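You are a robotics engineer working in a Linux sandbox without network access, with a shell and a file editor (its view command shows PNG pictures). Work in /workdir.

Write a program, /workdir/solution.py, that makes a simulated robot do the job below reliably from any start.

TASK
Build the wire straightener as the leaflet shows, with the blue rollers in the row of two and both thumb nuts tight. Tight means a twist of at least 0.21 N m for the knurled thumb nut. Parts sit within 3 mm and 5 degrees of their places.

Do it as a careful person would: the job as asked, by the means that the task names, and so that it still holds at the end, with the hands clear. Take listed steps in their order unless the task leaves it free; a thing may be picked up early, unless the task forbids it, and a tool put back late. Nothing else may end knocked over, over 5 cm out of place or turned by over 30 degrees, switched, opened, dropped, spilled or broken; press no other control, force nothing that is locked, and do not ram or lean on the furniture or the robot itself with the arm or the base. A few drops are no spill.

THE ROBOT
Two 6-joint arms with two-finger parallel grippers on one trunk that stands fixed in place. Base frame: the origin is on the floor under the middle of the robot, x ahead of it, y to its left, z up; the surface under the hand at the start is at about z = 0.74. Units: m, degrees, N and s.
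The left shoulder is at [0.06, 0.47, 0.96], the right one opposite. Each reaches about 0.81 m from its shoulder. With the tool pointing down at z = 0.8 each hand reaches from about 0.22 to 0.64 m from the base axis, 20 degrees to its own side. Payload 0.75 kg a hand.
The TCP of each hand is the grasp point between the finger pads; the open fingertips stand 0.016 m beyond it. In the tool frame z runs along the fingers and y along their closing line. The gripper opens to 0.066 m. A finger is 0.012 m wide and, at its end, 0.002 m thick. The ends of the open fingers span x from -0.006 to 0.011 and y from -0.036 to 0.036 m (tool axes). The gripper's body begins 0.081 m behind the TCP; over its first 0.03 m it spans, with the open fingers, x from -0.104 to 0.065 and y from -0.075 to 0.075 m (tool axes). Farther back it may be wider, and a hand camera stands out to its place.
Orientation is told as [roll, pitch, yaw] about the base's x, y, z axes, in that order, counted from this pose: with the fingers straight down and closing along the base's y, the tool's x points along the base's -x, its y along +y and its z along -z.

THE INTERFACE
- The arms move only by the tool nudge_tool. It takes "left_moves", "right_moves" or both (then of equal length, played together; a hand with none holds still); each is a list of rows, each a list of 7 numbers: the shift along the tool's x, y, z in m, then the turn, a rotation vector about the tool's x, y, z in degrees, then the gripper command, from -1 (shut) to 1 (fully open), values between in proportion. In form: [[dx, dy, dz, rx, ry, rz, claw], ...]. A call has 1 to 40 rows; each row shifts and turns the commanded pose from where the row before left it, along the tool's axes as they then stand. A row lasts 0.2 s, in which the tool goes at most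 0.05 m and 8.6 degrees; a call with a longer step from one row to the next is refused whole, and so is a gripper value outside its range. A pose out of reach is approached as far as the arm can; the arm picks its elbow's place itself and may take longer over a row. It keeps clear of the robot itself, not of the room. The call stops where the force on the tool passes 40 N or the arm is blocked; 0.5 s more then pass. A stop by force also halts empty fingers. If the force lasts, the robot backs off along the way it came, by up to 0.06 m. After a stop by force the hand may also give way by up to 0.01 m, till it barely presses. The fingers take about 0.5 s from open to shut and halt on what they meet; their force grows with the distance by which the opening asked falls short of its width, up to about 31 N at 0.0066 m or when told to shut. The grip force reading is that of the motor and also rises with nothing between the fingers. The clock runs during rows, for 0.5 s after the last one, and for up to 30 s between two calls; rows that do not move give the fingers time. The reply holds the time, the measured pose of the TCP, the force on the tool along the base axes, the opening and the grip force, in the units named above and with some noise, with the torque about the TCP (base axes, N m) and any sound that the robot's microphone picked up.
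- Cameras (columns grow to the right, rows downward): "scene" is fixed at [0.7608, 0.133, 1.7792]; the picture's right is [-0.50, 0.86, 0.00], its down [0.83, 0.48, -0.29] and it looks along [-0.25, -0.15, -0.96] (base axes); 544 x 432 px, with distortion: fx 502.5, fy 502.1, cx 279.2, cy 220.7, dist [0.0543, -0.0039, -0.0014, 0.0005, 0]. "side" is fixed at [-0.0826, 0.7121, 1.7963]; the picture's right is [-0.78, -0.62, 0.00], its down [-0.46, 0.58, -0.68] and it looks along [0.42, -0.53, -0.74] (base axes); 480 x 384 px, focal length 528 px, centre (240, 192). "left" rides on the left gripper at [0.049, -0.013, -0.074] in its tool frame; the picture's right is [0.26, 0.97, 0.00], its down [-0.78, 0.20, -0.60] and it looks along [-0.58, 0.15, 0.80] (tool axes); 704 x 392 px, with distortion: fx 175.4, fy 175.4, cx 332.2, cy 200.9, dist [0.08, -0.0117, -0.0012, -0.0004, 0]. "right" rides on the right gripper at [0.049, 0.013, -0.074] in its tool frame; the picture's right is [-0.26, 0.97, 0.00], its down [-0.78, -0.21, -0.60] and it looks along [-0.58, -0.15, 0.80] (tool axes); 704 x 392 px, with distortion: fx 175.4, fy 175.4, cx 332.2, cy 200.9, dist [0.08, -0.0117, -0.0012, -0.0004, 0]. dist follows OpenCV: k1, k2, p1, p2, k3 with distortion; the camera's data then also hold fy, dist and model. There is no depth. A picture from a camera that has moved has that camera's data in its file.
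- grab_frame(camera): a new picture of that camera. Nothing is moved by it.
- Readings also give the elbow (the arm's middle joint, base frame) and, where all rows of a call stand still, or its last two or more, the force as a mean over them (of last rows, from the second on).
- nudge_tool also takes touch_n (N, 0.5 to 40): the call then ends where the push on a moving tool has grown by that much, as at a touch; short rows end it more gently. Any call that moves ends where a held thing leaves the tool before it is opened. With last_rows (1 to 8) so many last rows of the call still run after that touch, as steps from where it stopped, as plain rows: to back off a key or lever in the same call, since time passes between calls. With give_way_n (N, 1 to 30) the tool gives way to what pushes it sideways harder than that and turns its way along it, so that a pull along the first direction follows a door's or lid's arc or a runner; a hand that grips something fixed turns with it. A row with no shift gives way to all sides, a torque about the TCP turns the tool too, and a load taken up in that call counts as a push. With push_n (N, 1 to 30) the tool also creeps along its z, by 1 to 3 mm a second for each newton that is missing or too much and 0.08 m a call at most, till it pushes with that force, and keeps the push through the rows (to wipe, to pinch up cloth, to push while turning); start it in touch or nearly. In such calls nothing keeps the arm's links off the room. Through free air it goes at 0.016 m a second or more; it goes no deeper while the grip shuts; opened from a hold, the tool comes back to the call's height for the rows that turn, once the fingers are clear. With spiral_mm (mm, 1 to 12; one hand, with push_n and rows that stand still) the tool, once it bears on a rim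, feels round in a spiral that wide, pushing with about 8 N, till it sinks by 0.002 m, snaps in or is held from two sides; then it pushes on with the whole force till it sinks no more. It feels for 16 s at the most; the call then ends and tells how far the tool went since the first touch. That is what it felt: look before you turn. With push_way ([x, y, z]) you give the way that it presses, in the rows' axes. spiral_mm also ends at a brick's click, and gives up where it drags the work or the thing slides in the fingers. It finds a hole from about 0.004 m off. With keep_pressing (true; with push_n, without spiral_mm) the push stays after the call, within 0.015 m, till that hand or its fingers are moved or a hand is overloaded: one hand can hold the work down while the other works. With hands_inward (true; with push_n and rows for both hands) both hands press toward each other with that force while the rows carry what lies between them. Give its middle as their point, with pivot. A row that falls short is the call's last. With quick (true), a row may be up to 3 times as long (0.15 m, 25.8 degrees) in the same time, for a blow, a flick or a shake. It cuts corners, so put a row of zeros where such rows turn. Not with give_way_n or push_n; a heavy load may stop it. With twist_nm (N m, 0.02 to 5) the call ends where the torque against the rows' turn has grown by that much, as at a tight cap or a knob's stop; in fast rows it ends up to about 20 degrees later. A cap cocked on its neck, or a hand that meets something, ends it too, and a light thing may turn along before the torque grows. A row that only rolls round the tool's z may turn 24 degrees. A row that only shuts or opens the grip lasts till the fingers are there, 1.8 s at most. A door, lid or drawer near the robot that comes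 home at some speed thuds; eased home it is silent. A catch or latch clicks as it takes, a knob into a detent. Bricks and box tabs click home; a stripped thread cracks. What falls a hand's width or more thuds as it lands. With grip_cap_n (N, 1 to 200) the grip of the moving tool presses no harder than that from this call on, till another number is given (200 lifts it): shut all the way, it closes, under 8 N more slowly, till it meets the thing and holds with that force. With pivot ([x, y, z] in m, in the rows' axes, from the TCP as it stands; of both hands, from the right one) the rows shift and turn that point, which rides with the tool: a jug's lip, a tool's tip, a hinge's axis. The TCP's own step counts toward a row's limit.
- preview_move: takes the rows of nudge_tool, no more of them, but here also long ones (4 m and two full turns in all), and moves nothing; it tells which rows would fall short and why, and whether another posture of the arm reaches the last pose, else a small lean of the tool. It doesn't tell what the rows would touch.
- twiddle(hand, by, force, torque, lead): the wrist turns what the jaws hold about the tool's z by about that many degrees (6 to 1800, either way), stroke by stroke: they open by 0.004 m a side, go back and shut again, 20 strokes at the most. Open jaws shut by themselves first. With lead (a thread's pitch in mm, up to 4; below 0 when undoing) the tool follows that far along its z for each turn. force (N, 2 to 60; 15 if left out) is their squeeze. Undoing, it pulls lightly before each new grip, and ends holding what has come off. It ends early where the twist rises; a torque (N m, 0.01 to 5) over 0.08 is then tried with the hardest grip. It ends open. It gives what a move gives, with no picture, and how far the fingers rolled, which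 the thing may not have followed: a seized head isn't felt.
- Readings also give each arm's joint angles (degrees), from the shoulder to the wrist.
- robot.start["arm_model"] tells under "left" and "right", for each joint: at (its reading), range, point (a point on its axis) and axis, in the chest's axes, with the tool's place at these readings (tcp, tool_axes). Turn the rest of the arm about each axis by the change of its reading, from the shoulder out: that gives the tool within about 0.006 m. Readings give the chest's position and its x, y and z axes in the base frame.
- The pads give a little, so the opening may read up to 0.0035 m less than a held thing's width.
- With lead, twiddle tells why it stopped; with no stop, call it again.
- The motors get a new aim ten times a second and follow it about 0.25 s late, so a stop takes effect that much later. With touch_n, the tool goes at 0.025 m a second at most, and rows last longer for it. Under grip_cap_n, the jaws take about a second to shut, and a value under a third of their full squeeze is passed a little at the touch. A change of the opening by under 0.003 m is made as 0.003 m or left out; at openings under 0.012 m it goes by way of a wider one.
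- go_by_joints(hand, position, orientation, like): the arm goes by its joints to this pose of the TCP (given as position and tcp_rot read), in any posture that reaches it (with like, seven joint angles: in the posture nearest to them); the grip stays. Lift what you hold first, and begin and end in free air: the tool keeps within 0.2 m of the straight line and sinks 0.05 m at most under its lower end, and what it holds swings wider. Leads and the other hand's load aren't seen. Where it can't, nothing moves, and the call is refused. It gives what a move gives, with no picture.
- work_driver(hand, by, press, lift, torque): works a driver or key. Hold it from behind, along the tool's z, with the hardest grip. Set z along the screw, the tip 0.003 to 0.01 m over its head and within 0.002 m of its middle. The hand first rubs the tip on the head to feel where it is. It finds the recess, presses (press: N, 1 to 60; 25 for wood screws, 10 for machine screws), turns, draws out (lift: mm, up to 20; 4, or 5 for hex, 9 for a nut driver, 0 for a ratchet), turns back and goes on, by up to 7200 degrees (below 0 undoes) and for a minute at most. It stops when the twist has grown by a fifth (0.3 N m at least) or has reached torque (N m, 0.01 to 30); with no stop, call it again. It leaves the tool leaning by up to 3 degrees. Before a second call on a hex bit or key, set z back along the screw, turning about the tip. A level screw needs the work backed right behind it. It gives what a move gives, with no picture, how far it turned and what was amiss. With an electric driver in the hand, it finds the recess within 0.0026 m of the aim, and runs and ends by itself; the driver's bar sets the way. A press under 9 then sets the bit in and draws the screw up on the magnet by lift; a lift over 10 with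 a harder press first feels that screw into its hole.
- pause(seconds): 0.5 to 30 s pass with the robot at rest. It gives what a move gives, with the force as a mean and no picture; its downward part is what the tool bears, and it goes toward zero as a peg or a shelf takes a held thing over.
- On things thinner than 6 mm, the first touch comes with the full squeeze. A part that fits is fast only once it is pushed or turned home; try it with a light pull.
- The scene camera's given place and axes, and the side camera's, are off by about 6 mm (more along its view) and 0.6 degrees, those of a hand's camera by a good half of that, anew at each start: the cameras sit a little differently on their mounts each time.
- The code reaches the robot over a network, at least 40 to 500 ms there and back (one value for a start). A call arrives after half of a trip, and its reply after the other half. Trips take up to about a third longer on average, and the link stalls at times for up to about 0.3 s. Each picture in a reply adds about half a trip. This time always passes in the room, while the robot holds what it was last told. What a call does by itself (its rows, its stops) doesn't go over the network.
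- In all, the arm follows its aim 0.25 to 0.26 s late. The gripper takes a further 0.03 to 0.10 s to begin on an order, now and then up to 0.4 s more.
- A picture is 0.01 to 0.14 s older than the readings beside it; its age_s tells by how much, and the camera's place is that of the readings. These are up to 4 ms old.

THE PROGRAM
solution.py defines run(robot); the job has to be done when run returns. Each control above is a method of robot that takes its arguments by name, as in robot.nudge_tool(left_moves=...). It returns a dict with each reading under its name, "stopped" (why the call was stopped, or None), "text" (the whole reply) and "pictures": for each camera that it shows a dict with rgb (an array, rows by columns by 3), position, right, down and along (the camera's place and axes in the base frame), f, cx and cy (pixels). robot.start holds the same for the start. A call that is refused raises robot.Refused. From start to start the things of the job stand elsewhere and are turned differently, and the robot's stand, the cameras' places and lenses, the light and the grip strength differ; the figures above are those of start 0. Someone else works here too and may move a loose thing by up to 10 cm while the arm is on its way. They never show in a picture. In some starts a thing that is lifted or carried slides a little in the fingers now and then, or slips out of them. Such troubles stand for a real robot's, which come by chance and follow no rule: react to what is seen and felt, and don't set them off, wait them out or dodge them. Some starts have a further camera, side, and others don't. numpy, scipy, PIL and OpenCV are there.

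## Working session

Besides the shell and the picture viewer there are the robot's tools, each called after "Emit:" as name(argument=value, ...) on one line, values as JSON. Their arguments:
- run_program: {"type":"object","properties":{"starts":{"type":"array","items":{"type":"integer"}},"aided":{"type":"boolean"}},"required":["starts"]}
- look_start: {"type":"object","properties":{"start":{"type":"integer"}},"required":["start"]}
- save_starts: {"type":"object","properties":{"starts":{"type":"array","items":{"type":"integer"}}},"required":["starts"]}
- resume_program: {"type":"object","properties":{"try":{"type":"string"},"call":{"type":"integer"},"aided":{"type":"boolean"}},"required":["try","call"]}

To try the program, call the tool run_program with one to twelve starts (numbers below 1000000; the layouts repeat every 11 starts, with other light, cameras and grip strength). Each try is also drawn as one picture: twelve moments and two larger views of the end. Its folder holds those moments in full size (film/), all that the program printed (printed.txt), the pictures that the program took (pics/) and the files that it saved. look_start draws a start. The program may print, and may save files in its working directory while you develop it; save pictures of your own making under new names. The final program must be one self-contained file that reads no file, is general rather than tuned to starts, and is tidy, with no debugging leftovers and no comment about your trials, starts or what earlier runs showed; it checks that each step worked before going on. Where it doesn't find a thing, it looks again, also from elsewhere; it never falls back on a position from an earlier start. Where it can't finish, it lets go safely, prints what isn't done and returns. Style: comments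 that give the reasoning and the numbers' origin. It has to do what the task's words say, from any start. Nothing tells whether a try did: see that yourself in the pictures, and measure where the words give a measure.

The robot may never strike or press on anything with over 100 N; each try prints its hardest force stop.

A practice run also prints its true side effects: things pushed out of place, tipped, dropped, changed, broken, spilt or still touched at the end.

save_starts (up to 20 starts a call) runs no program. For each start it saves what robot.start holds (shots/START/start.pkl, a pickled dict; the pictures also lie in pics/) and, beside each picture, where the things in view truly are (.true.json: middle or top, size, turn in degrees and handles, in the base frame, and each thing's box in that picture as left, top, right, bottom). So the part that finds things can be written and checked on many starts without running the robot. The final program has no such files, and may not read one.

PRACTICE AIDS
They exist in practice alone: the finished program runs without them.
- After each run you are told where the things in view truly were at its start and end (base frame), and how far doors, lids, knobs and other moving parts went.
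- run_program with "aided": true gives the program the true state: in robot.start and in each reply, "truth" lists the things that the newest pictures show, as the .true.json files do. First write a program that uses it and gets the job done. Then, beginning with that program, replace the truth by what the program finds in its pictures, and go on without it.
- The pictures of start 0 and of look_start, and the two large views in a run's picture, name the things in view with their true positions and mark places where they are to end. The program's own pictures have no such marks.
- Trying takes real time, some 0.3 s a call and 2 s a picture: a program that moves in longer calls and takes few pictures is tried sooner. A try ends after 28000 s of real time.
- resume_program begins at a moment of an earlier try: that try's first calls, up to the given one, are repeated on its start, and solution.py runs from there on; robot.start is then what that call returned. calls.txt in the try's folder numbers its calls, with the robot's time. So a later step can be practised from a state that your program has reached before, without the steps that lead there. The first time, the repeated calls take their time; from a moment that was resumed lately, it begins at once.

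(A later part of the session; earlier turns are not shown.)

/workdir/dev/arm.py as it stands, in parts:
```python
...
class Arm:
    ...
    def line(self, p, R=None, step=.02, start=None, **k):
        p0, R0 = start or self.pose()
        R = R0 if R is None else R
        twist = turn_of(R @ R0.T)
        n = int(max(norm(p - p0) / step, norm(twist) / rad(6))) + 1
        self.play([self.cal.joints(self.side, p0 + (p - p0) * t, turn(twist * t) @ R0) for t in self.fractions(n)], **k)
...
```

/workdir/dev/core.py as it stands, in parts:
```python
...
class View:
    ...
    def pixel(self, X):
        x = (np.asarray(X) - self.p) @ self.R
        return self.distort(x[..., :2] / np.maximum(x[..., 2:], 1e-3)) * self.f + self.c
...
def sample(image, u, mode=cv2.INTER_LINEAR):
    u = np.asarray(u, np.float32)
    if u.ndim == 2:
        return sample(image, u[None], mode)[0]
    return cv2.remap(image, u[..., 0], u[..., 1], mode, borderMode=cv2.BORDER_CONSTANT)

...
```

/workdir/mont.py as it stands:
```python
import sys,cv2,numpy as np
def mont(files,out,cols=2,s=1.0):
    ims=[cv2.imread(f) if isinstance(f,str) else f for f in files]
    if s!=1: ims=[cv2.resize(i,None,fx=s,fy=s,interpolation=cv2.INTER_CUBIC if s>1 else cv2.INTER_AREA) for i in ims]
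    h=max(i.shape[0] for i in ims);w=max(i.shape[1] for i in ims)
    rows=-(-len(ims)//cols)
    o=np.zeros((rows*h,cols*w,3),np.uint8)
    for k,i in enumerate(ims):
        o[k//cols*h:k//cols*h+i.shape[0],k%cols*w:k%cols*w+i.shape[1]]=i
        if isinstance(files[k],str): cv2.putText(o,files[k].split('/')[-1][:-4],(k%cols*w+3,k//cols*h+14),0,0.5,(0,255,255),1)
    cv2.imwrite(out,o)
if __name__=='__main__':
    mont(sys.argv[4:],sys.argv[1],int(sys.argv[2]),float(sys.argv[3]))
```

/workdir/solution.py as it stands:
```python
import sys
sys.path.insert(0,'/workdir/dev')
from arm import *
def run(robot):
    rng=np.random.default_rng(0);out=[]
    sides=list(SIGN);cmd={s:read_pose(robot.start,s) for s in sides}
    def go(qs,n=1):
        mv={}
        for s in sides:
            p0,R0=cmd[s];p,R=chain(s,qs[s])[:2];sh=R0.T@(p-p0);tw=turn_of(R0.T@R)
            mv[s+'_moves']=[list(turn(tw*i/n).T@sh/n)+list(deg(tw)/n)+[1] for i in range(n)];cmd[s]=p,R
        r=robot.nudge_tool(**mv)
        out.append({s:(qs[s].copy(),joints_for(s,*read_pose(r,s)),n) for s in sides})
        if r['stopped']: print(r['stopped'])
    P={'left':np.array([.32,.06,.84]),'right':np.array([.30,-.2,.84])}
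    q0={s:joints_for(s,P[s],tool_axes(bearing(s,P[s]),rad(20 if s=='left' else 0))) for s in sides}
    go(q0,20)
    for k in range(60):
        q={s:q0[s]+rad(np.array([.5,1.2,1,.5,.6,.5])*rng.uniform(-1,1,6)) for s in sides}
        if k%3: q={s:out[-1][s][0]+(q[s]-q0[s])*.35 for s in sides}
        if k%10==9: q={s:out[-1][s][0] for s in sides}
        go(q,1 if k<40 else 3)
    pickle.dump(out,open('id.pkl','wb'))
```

View /workdir/v/all_a.png

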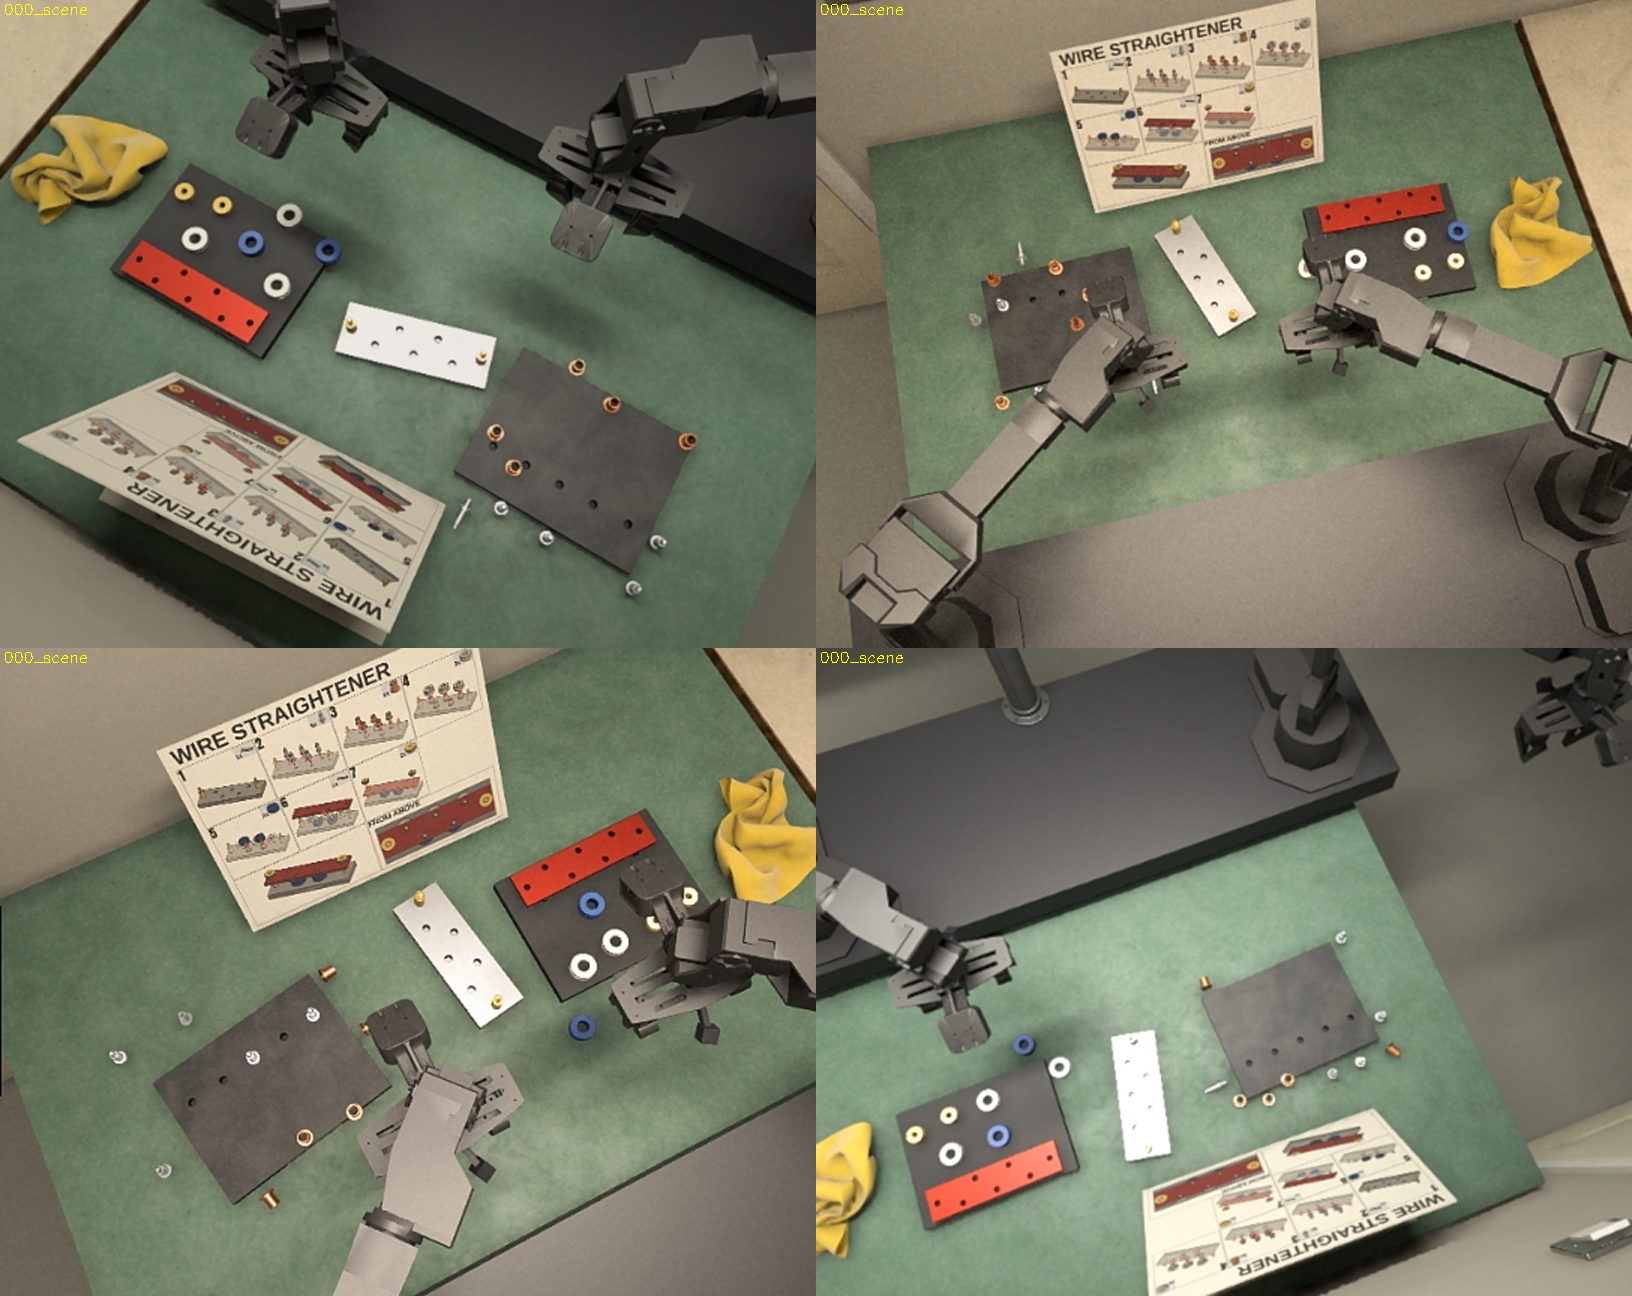

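View /workdir/v/all_b.png

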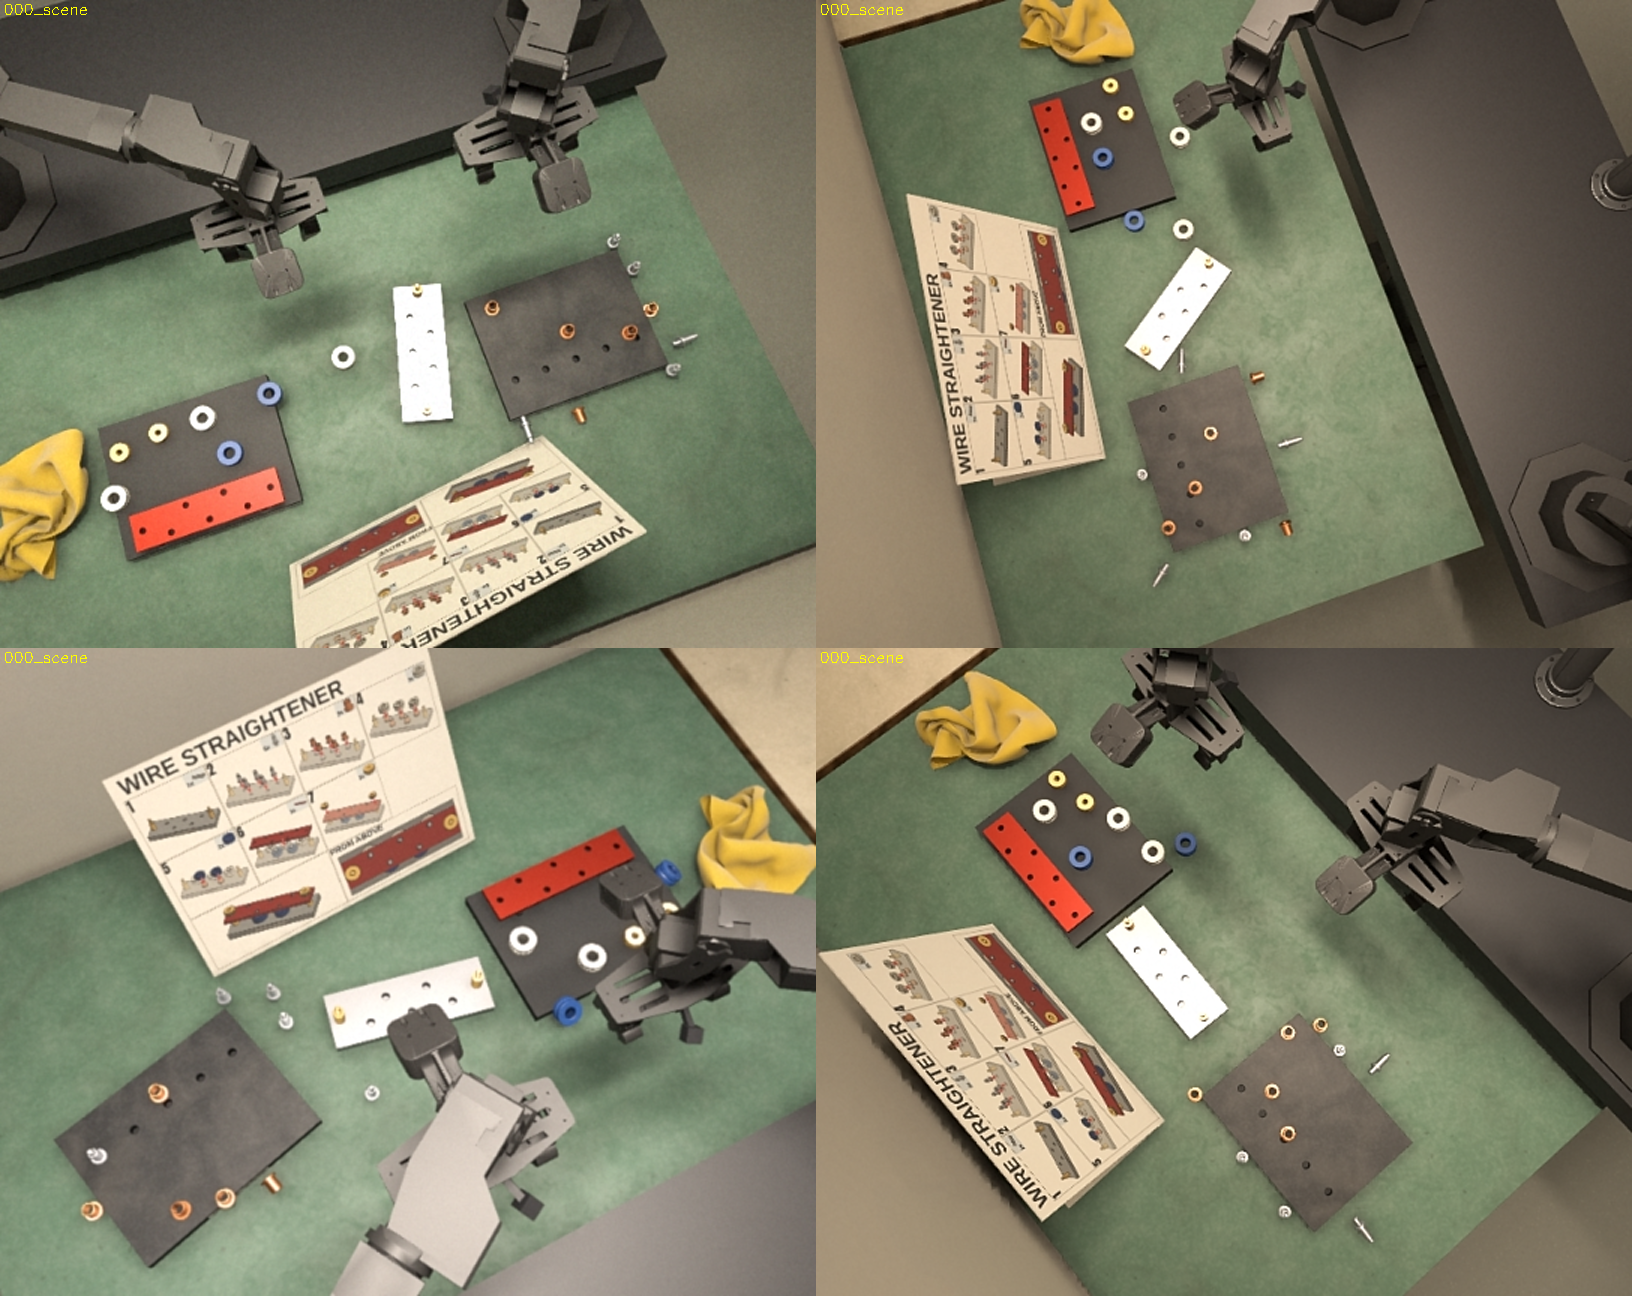

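View /workdir/v/all_c.png

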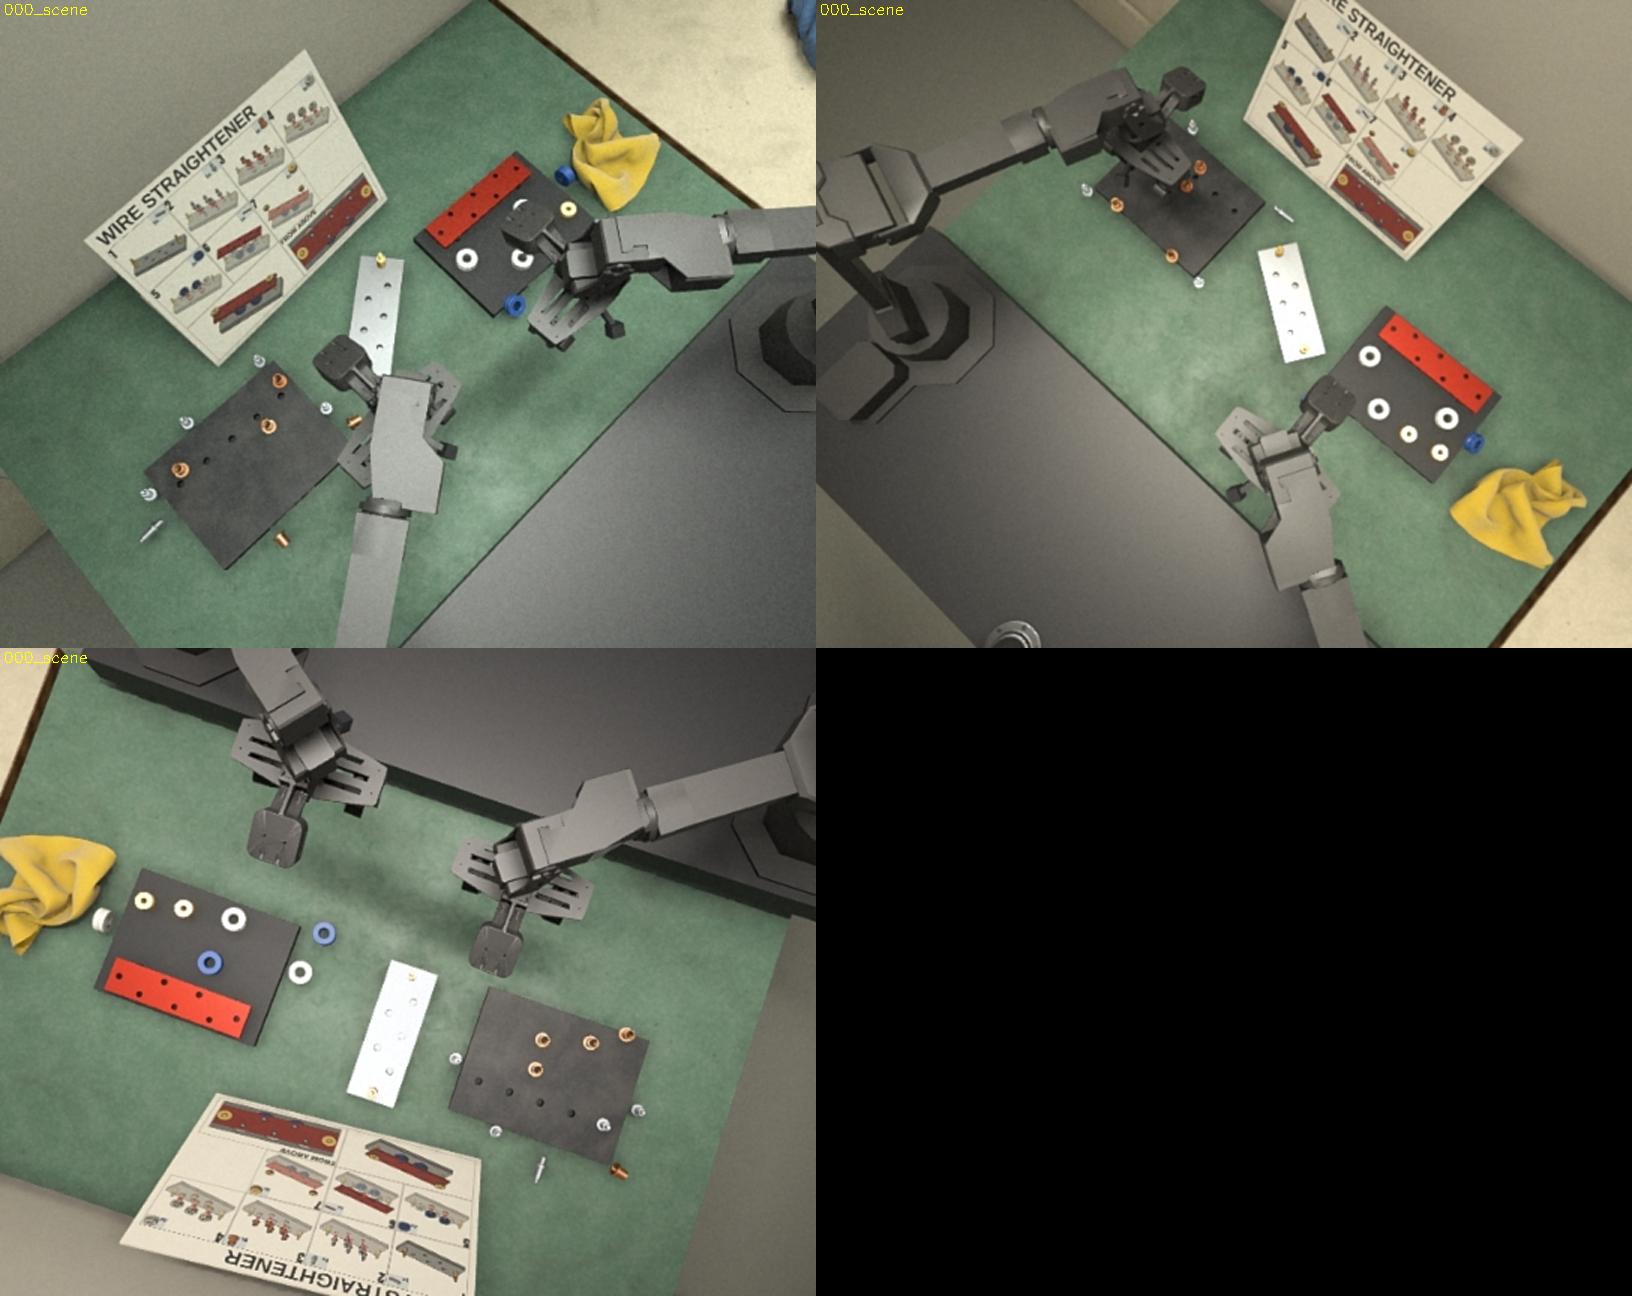

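```bash
cd /workdir && python3 - <<'E'
import pickle,sys,cv2
sys.path.insert(0,'dev');sys.path.insert(0,'.')
from mont import mont
L=pickle.load(open('runs/006_start0/log.pkl','rb'))
print(type(L),len(L))
for i,l in enumerate(L):
    if isinstance(l,dict): print(i,{k:(v if isinstance(v,(str,float,int)) else '') for k,v in l.items() if k in('kind','side','tag','gap')},end='; ')
    else: print(i,[type(x).__name__ if not isinstance(x,str) else x for x in l],end='; ')
E
ls runs/006_start0 runs/006_start0/pics | head -80; cat runs/007_start0/calls.txt | head -20
```

```text
<class 'list'> 58
0 {'kind': 'move'}; 1 {'kind': 'move'}; 2 {'kind': 'move'}; 3 {'kind': 'pic', 'tag': 'axle'}; 4 {'kind': 'move'}; 5 {'kind': 'move'}; 6 {'kind': 'move'}; 7 {'kind': 'pic', 'tag': 'bush'}; 8 {'kind': 'move'}; 9 {'kind': 'move'}; 10 {'kind': 'move'}; 11 {'kind': 'pic', 'tag': 'bush'}; 12 {'kind': 'move'}; 13 {'kind': 'move'}; 14 {'kind': 'move'}; 15 {'kind': 'move'}; 16 {'kind': 'pic', 'tag': 'roller'}; 17 {'kind': 'move'}; 18 {'kind': 'move'}; 19 {'kind': 'move'}; 20 {'kind': 'pic', 'tag': 'nut'}; 21 {'kind': 'move'}; 22 {'kind': 'move'}; 23 {'kind': 'move'}; 24 {'kind': 'pic', 'tag': 'plate'}; 25 {'kind': 'move'}; 26 {'kind': 'move'}; 27 {'kind': 'move'}; 28 {'kind': 'pic', 'tag': 'plate'}; 29 {'kind': 'move'}; 30 {'kind': 'move'}; 31 {'kind': 'move'}; 32 {'kind': 'pic', 'tag': 'stud'}; 33 {'kind': 'move'}; 34 {'kind': 'move'}; 35 {'kind': 'move'}; 36 {'kind': 'pic', 'tag': 'fing'}; 37 {'kind': 'move'}; 38 {'kind': 'pic', 'tag': 'fing'}; 39 {'kind': 'move'}; 40 {'kind': 'pic', 'tag': 'fing'}; 41 {'kind': 'move'}; 42 {'kind': 'move'}; 43 {'kind': 'move'}; 44 {'kind': 'move'}; 45 {'kind': 'pic', 'tag': 'grasp'}; 46 {'kind': 'move'}; 47 {'kind': 'pic', 'tag': 'grasp'}; 48 {'kind': 'move'};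 49 {'kind': 'pic', 'tag': 'grasp'}; 50 {'kind': 'move'}; 51 {'kind': 'pic', 'tag': 'grasp'}; 52 {'kind': 'move'}; 53 {'kind': 'move'}; 54 {'kind': 'move'}; 55 {'kind': 'pic', 'tag': 'fing'}; 56 {'kind': 'move'}; 57 {'kind': 'pic', 'tag': 'fing'}; runs/006_start0:
calls.txt
film
film.png
log.pkl
pics
printed.txt
solution.py

runs/006_start0/pics:
000_left.json
000_left.png
000_right.json
000_right.png
000_scene.json
000_scene.png
000_side.json
000_side.png
005_left.json
005_left.png
010_left.json
010_left.png
015_left.json
015_left.png
021_right.json
021_right.png
026_right.json
026_right.png
031_right.json
031_right.png
036_right.json
036_right.png
041_right.json
041_right.png
046_right.json
046_right.png
049_right.json
049_right.png
051_right.json
051_right.png
058_left.json
058_left.png
060_left.json
060_left.png
062_left.json
062_left.png
065_left.json
065_left.png
070_right.json
070_right.png
072_right.json
072_right.png
1 2.5 s nudge_tool
2 5.3 s nudge_tool
3 5.6 s grab_frame
4 7.7 s nudge_tool
5 8.0 s grab_frame
6 10.2 s nudge_tool
7 10.5 s grab_frame
8 13.2 s nudge_tool
9 13.5 s grab_frame
10 16.8 s nudge_tool
11 20.1 s nudge_tool
12 20.4 s grab_frame
13 23.1 s nudge_tool
14 23.4 s grab_frame
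15 26.2 s nudge_tool
16 26.5 s grab_frame
17 28.8 s nudge_tool
18 29.1 s grab_frame
19 32.4 s nudge_tool
20 33.4 s nudge_tool
```

```bash
cd /workdir && P=runs/006_start0/pics; python3 mont.py v/m.png 2 1.2 $P/005_left.png $P/010_left.png $P/021_right.png $P/026_right.png $P/031_right.png $P/041_right.png $P/060_left.png $P/065_left.png
```

```text
(no output)
```

View /workdir/v/m.png

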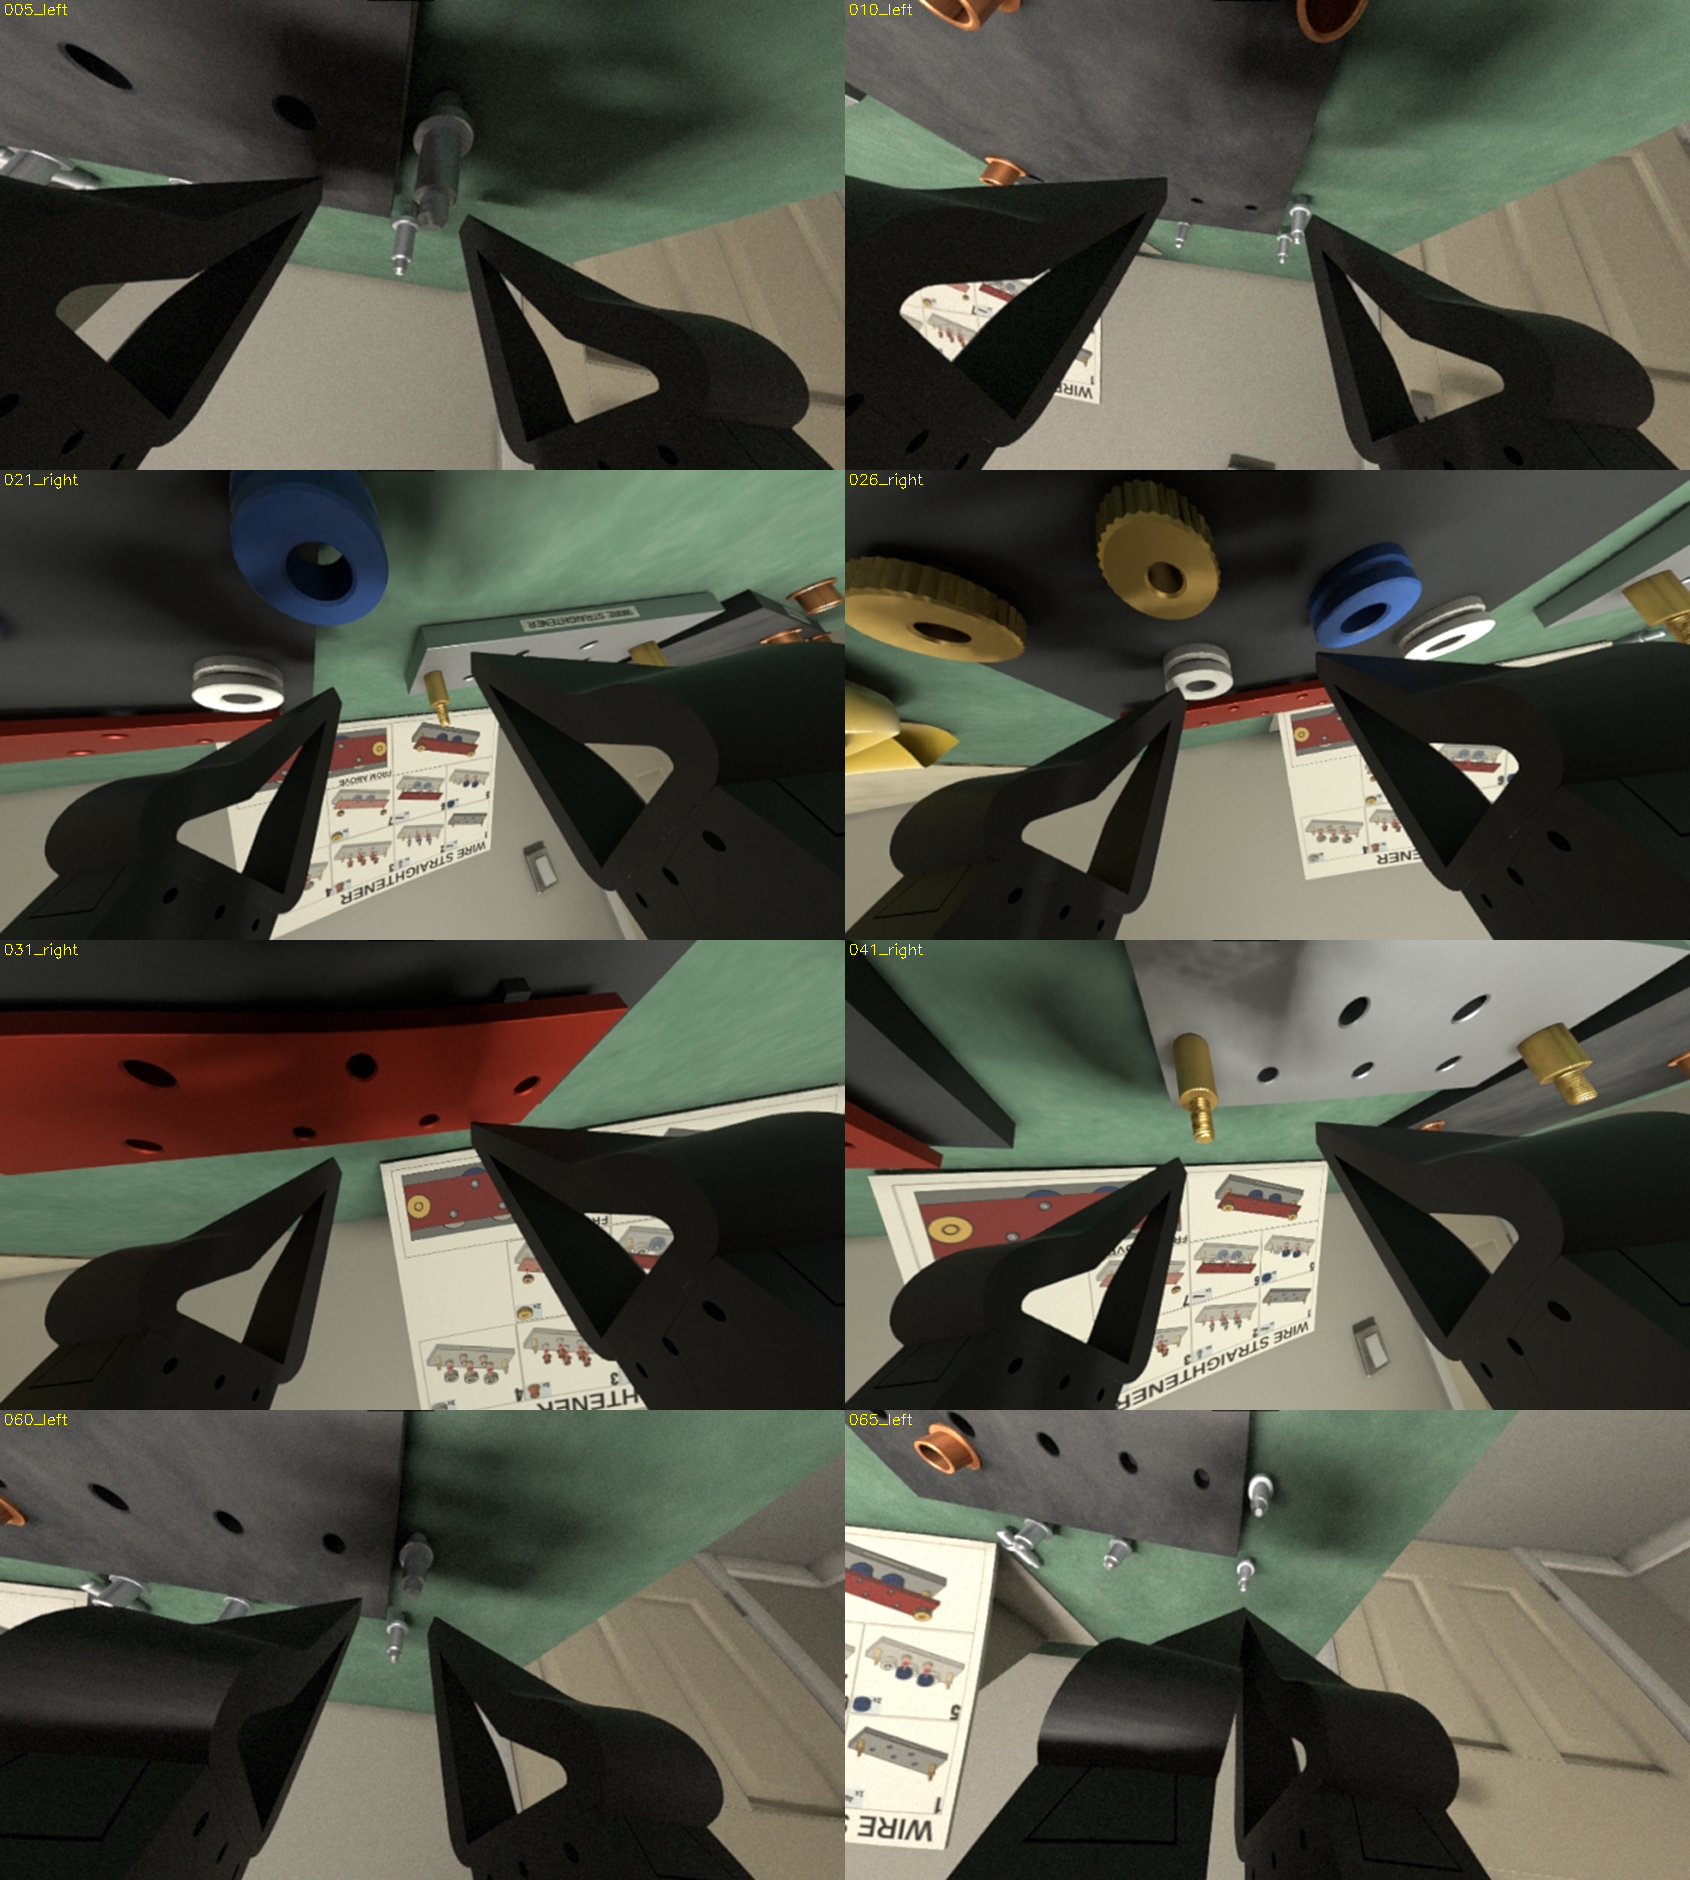

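```bash
cd /workdir && cat runs/007_start0/solution.py; python3 - <<'E'
import pickle,sys
sys.path.insert(0,'dev')
L=pickle.load(open('runs/007_start0/log.pkl','rb'))
t=[l for l in L if l['kind']=='play']
print(t[-1]['text'])
E
cat dev/t10.py dev/t11.py
```

```text
import sys
sys.path.insert(0,'/workdir/dev')
from arm import *
def run(robot):
  try: main(robot)
  finally: pickle.dump(LOG,open('log.pkl','wb'))
def main(robot):
    rng=np.random.default_rng(0)
    cal=Calibration();b=truth(robot.start,'base')[0]
    cal.set_base([*b['centre'][:2],rad(b['yaw'])],[.0005,.0005,.005]);B,Rb=cal.base()
    arms={s:Arm(robot,s,cal) for s in SIGN};L,Rr=arms['left'],arms['right']
    park=lambda a:a.swing(joints_for(a.side,np.array([.3,-.4*SIGN[a.side],.98]),tool_axes(0,0)))
    park(L)
    for a in (Rr,L):
        for q in calib_poses(a.side,B,cal.x[-1],4,rng,MOUNT[a.side]):
            a.swing(q);v,x,hit,seen,m=track_base(cal,a.look('cal'));print(a.side,hit.sum(),seen.sum(),x[:3]*1e3,deg(x[3:]),m)
        if a is Rr: park(a)
    P=np.array([.33,0,.85]);R=tool_axes(bearing('left',P),rad(20))
    L.swing(cal.joints('left',P,R))
    for k in range(6):
        print('target',k);L.settle(P+rng.normal(0,.002,3)*(k>0),R,tol=.0002,say=True)
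    B,Rb=cal.base();S=min((B+Rb@[s*.094,0,0] for s in (-1,1)),key=lambda s:s[0])
    R=tool_axes(bearing('left',S),rad(15));G=S+[0,0,.012]-R@[.003,0,.012]
    L.grip(.04);L.swing(cal.joints('left',G+[0,0,.06],R));L.settle(G+[0,0,.06],R,.001);L.line(G,R,.012);L.settle(G,R,.001)
    L.grip(0,grip_cap_n=15);print(L.reply['text'])
    for w in ([.43,.05],[.36,.02],[.30,.0],[.26,-.05],[.25,-.12]):
        S1=np.array([*w,S[2]]);R=tool_axes(bearing('left',S1),rad(15));G1=S1+[0,0,.012]-R@[.003,0,.012]
        L.line(G1,R,.01,free=False);L.look('drag');print(w,(L.pose()[0]-G1)*1e3,L.force,truth(LOG[-1],'base'))
    L.line(*L.pose(),free=False);L.grip(.04,grip_cap_n=200);L.line(L.pose()[0]+[0,0,.08],R)
    L.swing(cal.joints('left',np.array([.36,.08,.87]),tool_axes(rad(-90),0)));L.look('after')
    b=truth(LOG[-1],'base')[0];cal.set_base([*b['centre'][:2],rad(b['yaw'])],[.005,.005,.03])
    v,x,hit,seen,m=track_base(cal,L.look('after'));print(hit.sum(),seen.sum(),cal.x[-3:]*[1e3,1e3,57.3],b)
    pickle.dump((cal,{s:(a.aim,a.slack,a.claw) for s,a in arms.items()}),open('state.pkl','wb'))
time_s: 96.2
left_position: [0.361, 0.0793, 0.8731]
left_tcp_rot: [-0.3, -2.8, -91.5]
left_wrist_force: [2.4, -2.4, -0.7]
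left_torque: [-0.01, -0.02, 0.04]
left_finger_gap: 0.0399
left_grip_force: 0.0
left_joint angles: [51.6, 31.6, 0.0, 80.3, 2.2, 66.3, -40.8]
left_elbow: [0.1891, 0.3069, 1.1841]
right_position: [0.2943, -0.4002, 0.982]
right_tcp_rot: [1.1, -0.6, -0.8]
right_wrist_force: [0.1, -0.3, 1.1]
right_torque: [0.0, 0.0, -0.02]
right_finger_gap: 0.066
right_grip_force: 0.1
right_joint angles: [15.9, -20.1, 0.0, 125.7, 0.9, 73.6, 16.3]
right_elbow: [0.0141, -0.4831, 1.262]
left joints allow a turn about the tool's z of: [130.0, -210.0]
chest position: [-0.0, 0.0001, 0.9601]
chest axes: [[1.0, 0.0, 0.0], [0.0, 1.0, 0.0], [0.0, 0.0, 1.0]]
from core import *
import pickle
from scipy.optimize import least_squares
np.set_printoptions(suppress=True,linewidth=200,precision=2)
def sim(c,q,x,one=True):
    # one-step prediction: error e=q-c relaxes into band
    mid,w,k=x[:3];e=q[:-1]-c[1:]-mid
    return c[1:]+mid+w*np.tanh(e*k/w)*1 if one else c[1:]+mid+np.clip(e*k,-w,w)
im=np.full((6*150,6*250,3),255,np.uint8)
for s in range(3):
    D=pickle.load(open(f'../runs/008_start{s}/id.pkl','rb'))
    for si,side in enumerate(SIGN):
        c=deg(np.array([d[side][0] for d in D]));q=deg(np.array([d[side][1] for d in D]));o=[]
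        for j in range(6):
            f=least_squares(lambda x:sim(c[:,j],q[:,j],x,False)-q[1:,j],[np.mean(q[:,j]-c[:,j]),np.std(q[:,j]-c[:,j])*1.2,.9])
            o.append(np.r_[f.x,f.fun.std()])
            for k,(a,b) in enumerate(zip(q[:-1,j]-c[1:,j],q[1:,j]-c[1:,j])):
                cv2.circle(im,(int(j*250+125+(a-f.x[0])*70),int((s*2+si)*150+75-(b-f.x[0])*70)),2,(0,0,255) if k<40 else (255,0,0),-1)
        print(s,side,*o)
cv2.imwrite('../v/m.png',im)
from core import *
import pickle
np.set_printoptions(suppress=True,linewidth=200,precision=2)
for s,side in ((2,'left'),(1,'right')):
    D=pickle.load(open(f'../runs/008_start{s}/id.pkl','rb'))
    c=deg(np.array([d[side][0] for d in D]));q=deg(np.array([d[side][1] for d in D]))
    for k in list(range(27,31))+list(range(47,52)): print(k,'dc',c[k]-c[k-1],'dq',q[k]-q[k-1],'e',q[k]-c[k])
    A=np.c_[c[1:]-c[:-1],(q-c)[:-1],np.ones(60)]
    for j in (3,4,5):
        x=np.linalg.lstsq(A,(q-c)[1:,j],rcond=None)[0];print(j,x,((q-c)[1:,j]-A@x).std())
```

```bash
cd /workdir/dev && python3 - <<'E'
from core import *
import pickle
ims=[]
for s in (0,3,5,8):
    st=pickle.load(open(f'../shots/{s}/start.pkl','rb'))
    v=View(st['pictures']['scene'])
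    for z in (.74,.833):
        xs,ys=np.meshgrid(np.arange(.45,-.05,-.002),np.arange(.6,-.6,-.002),indexing='ij')
        im=sample(v.rgb,v.pixel(np.dstack([xs,ys,xs*0+z])))[...,::-1].copy()
        im=(255*(im/255.)**.7).astype(np.uint8)
        for x in (.1,.15,.2,.25): cv2.line(im,(0,int((.45-x)/.002)),(600,int((.45-x)/.002)),(0,255,255) if x==.2 else (255,0,0),1)
        ims.append(im)
import sys;sys.path.insert(0,'..')
from mont import mont
mont(ims,'../v/m.png',2)
E
```

```text
(no output)
```

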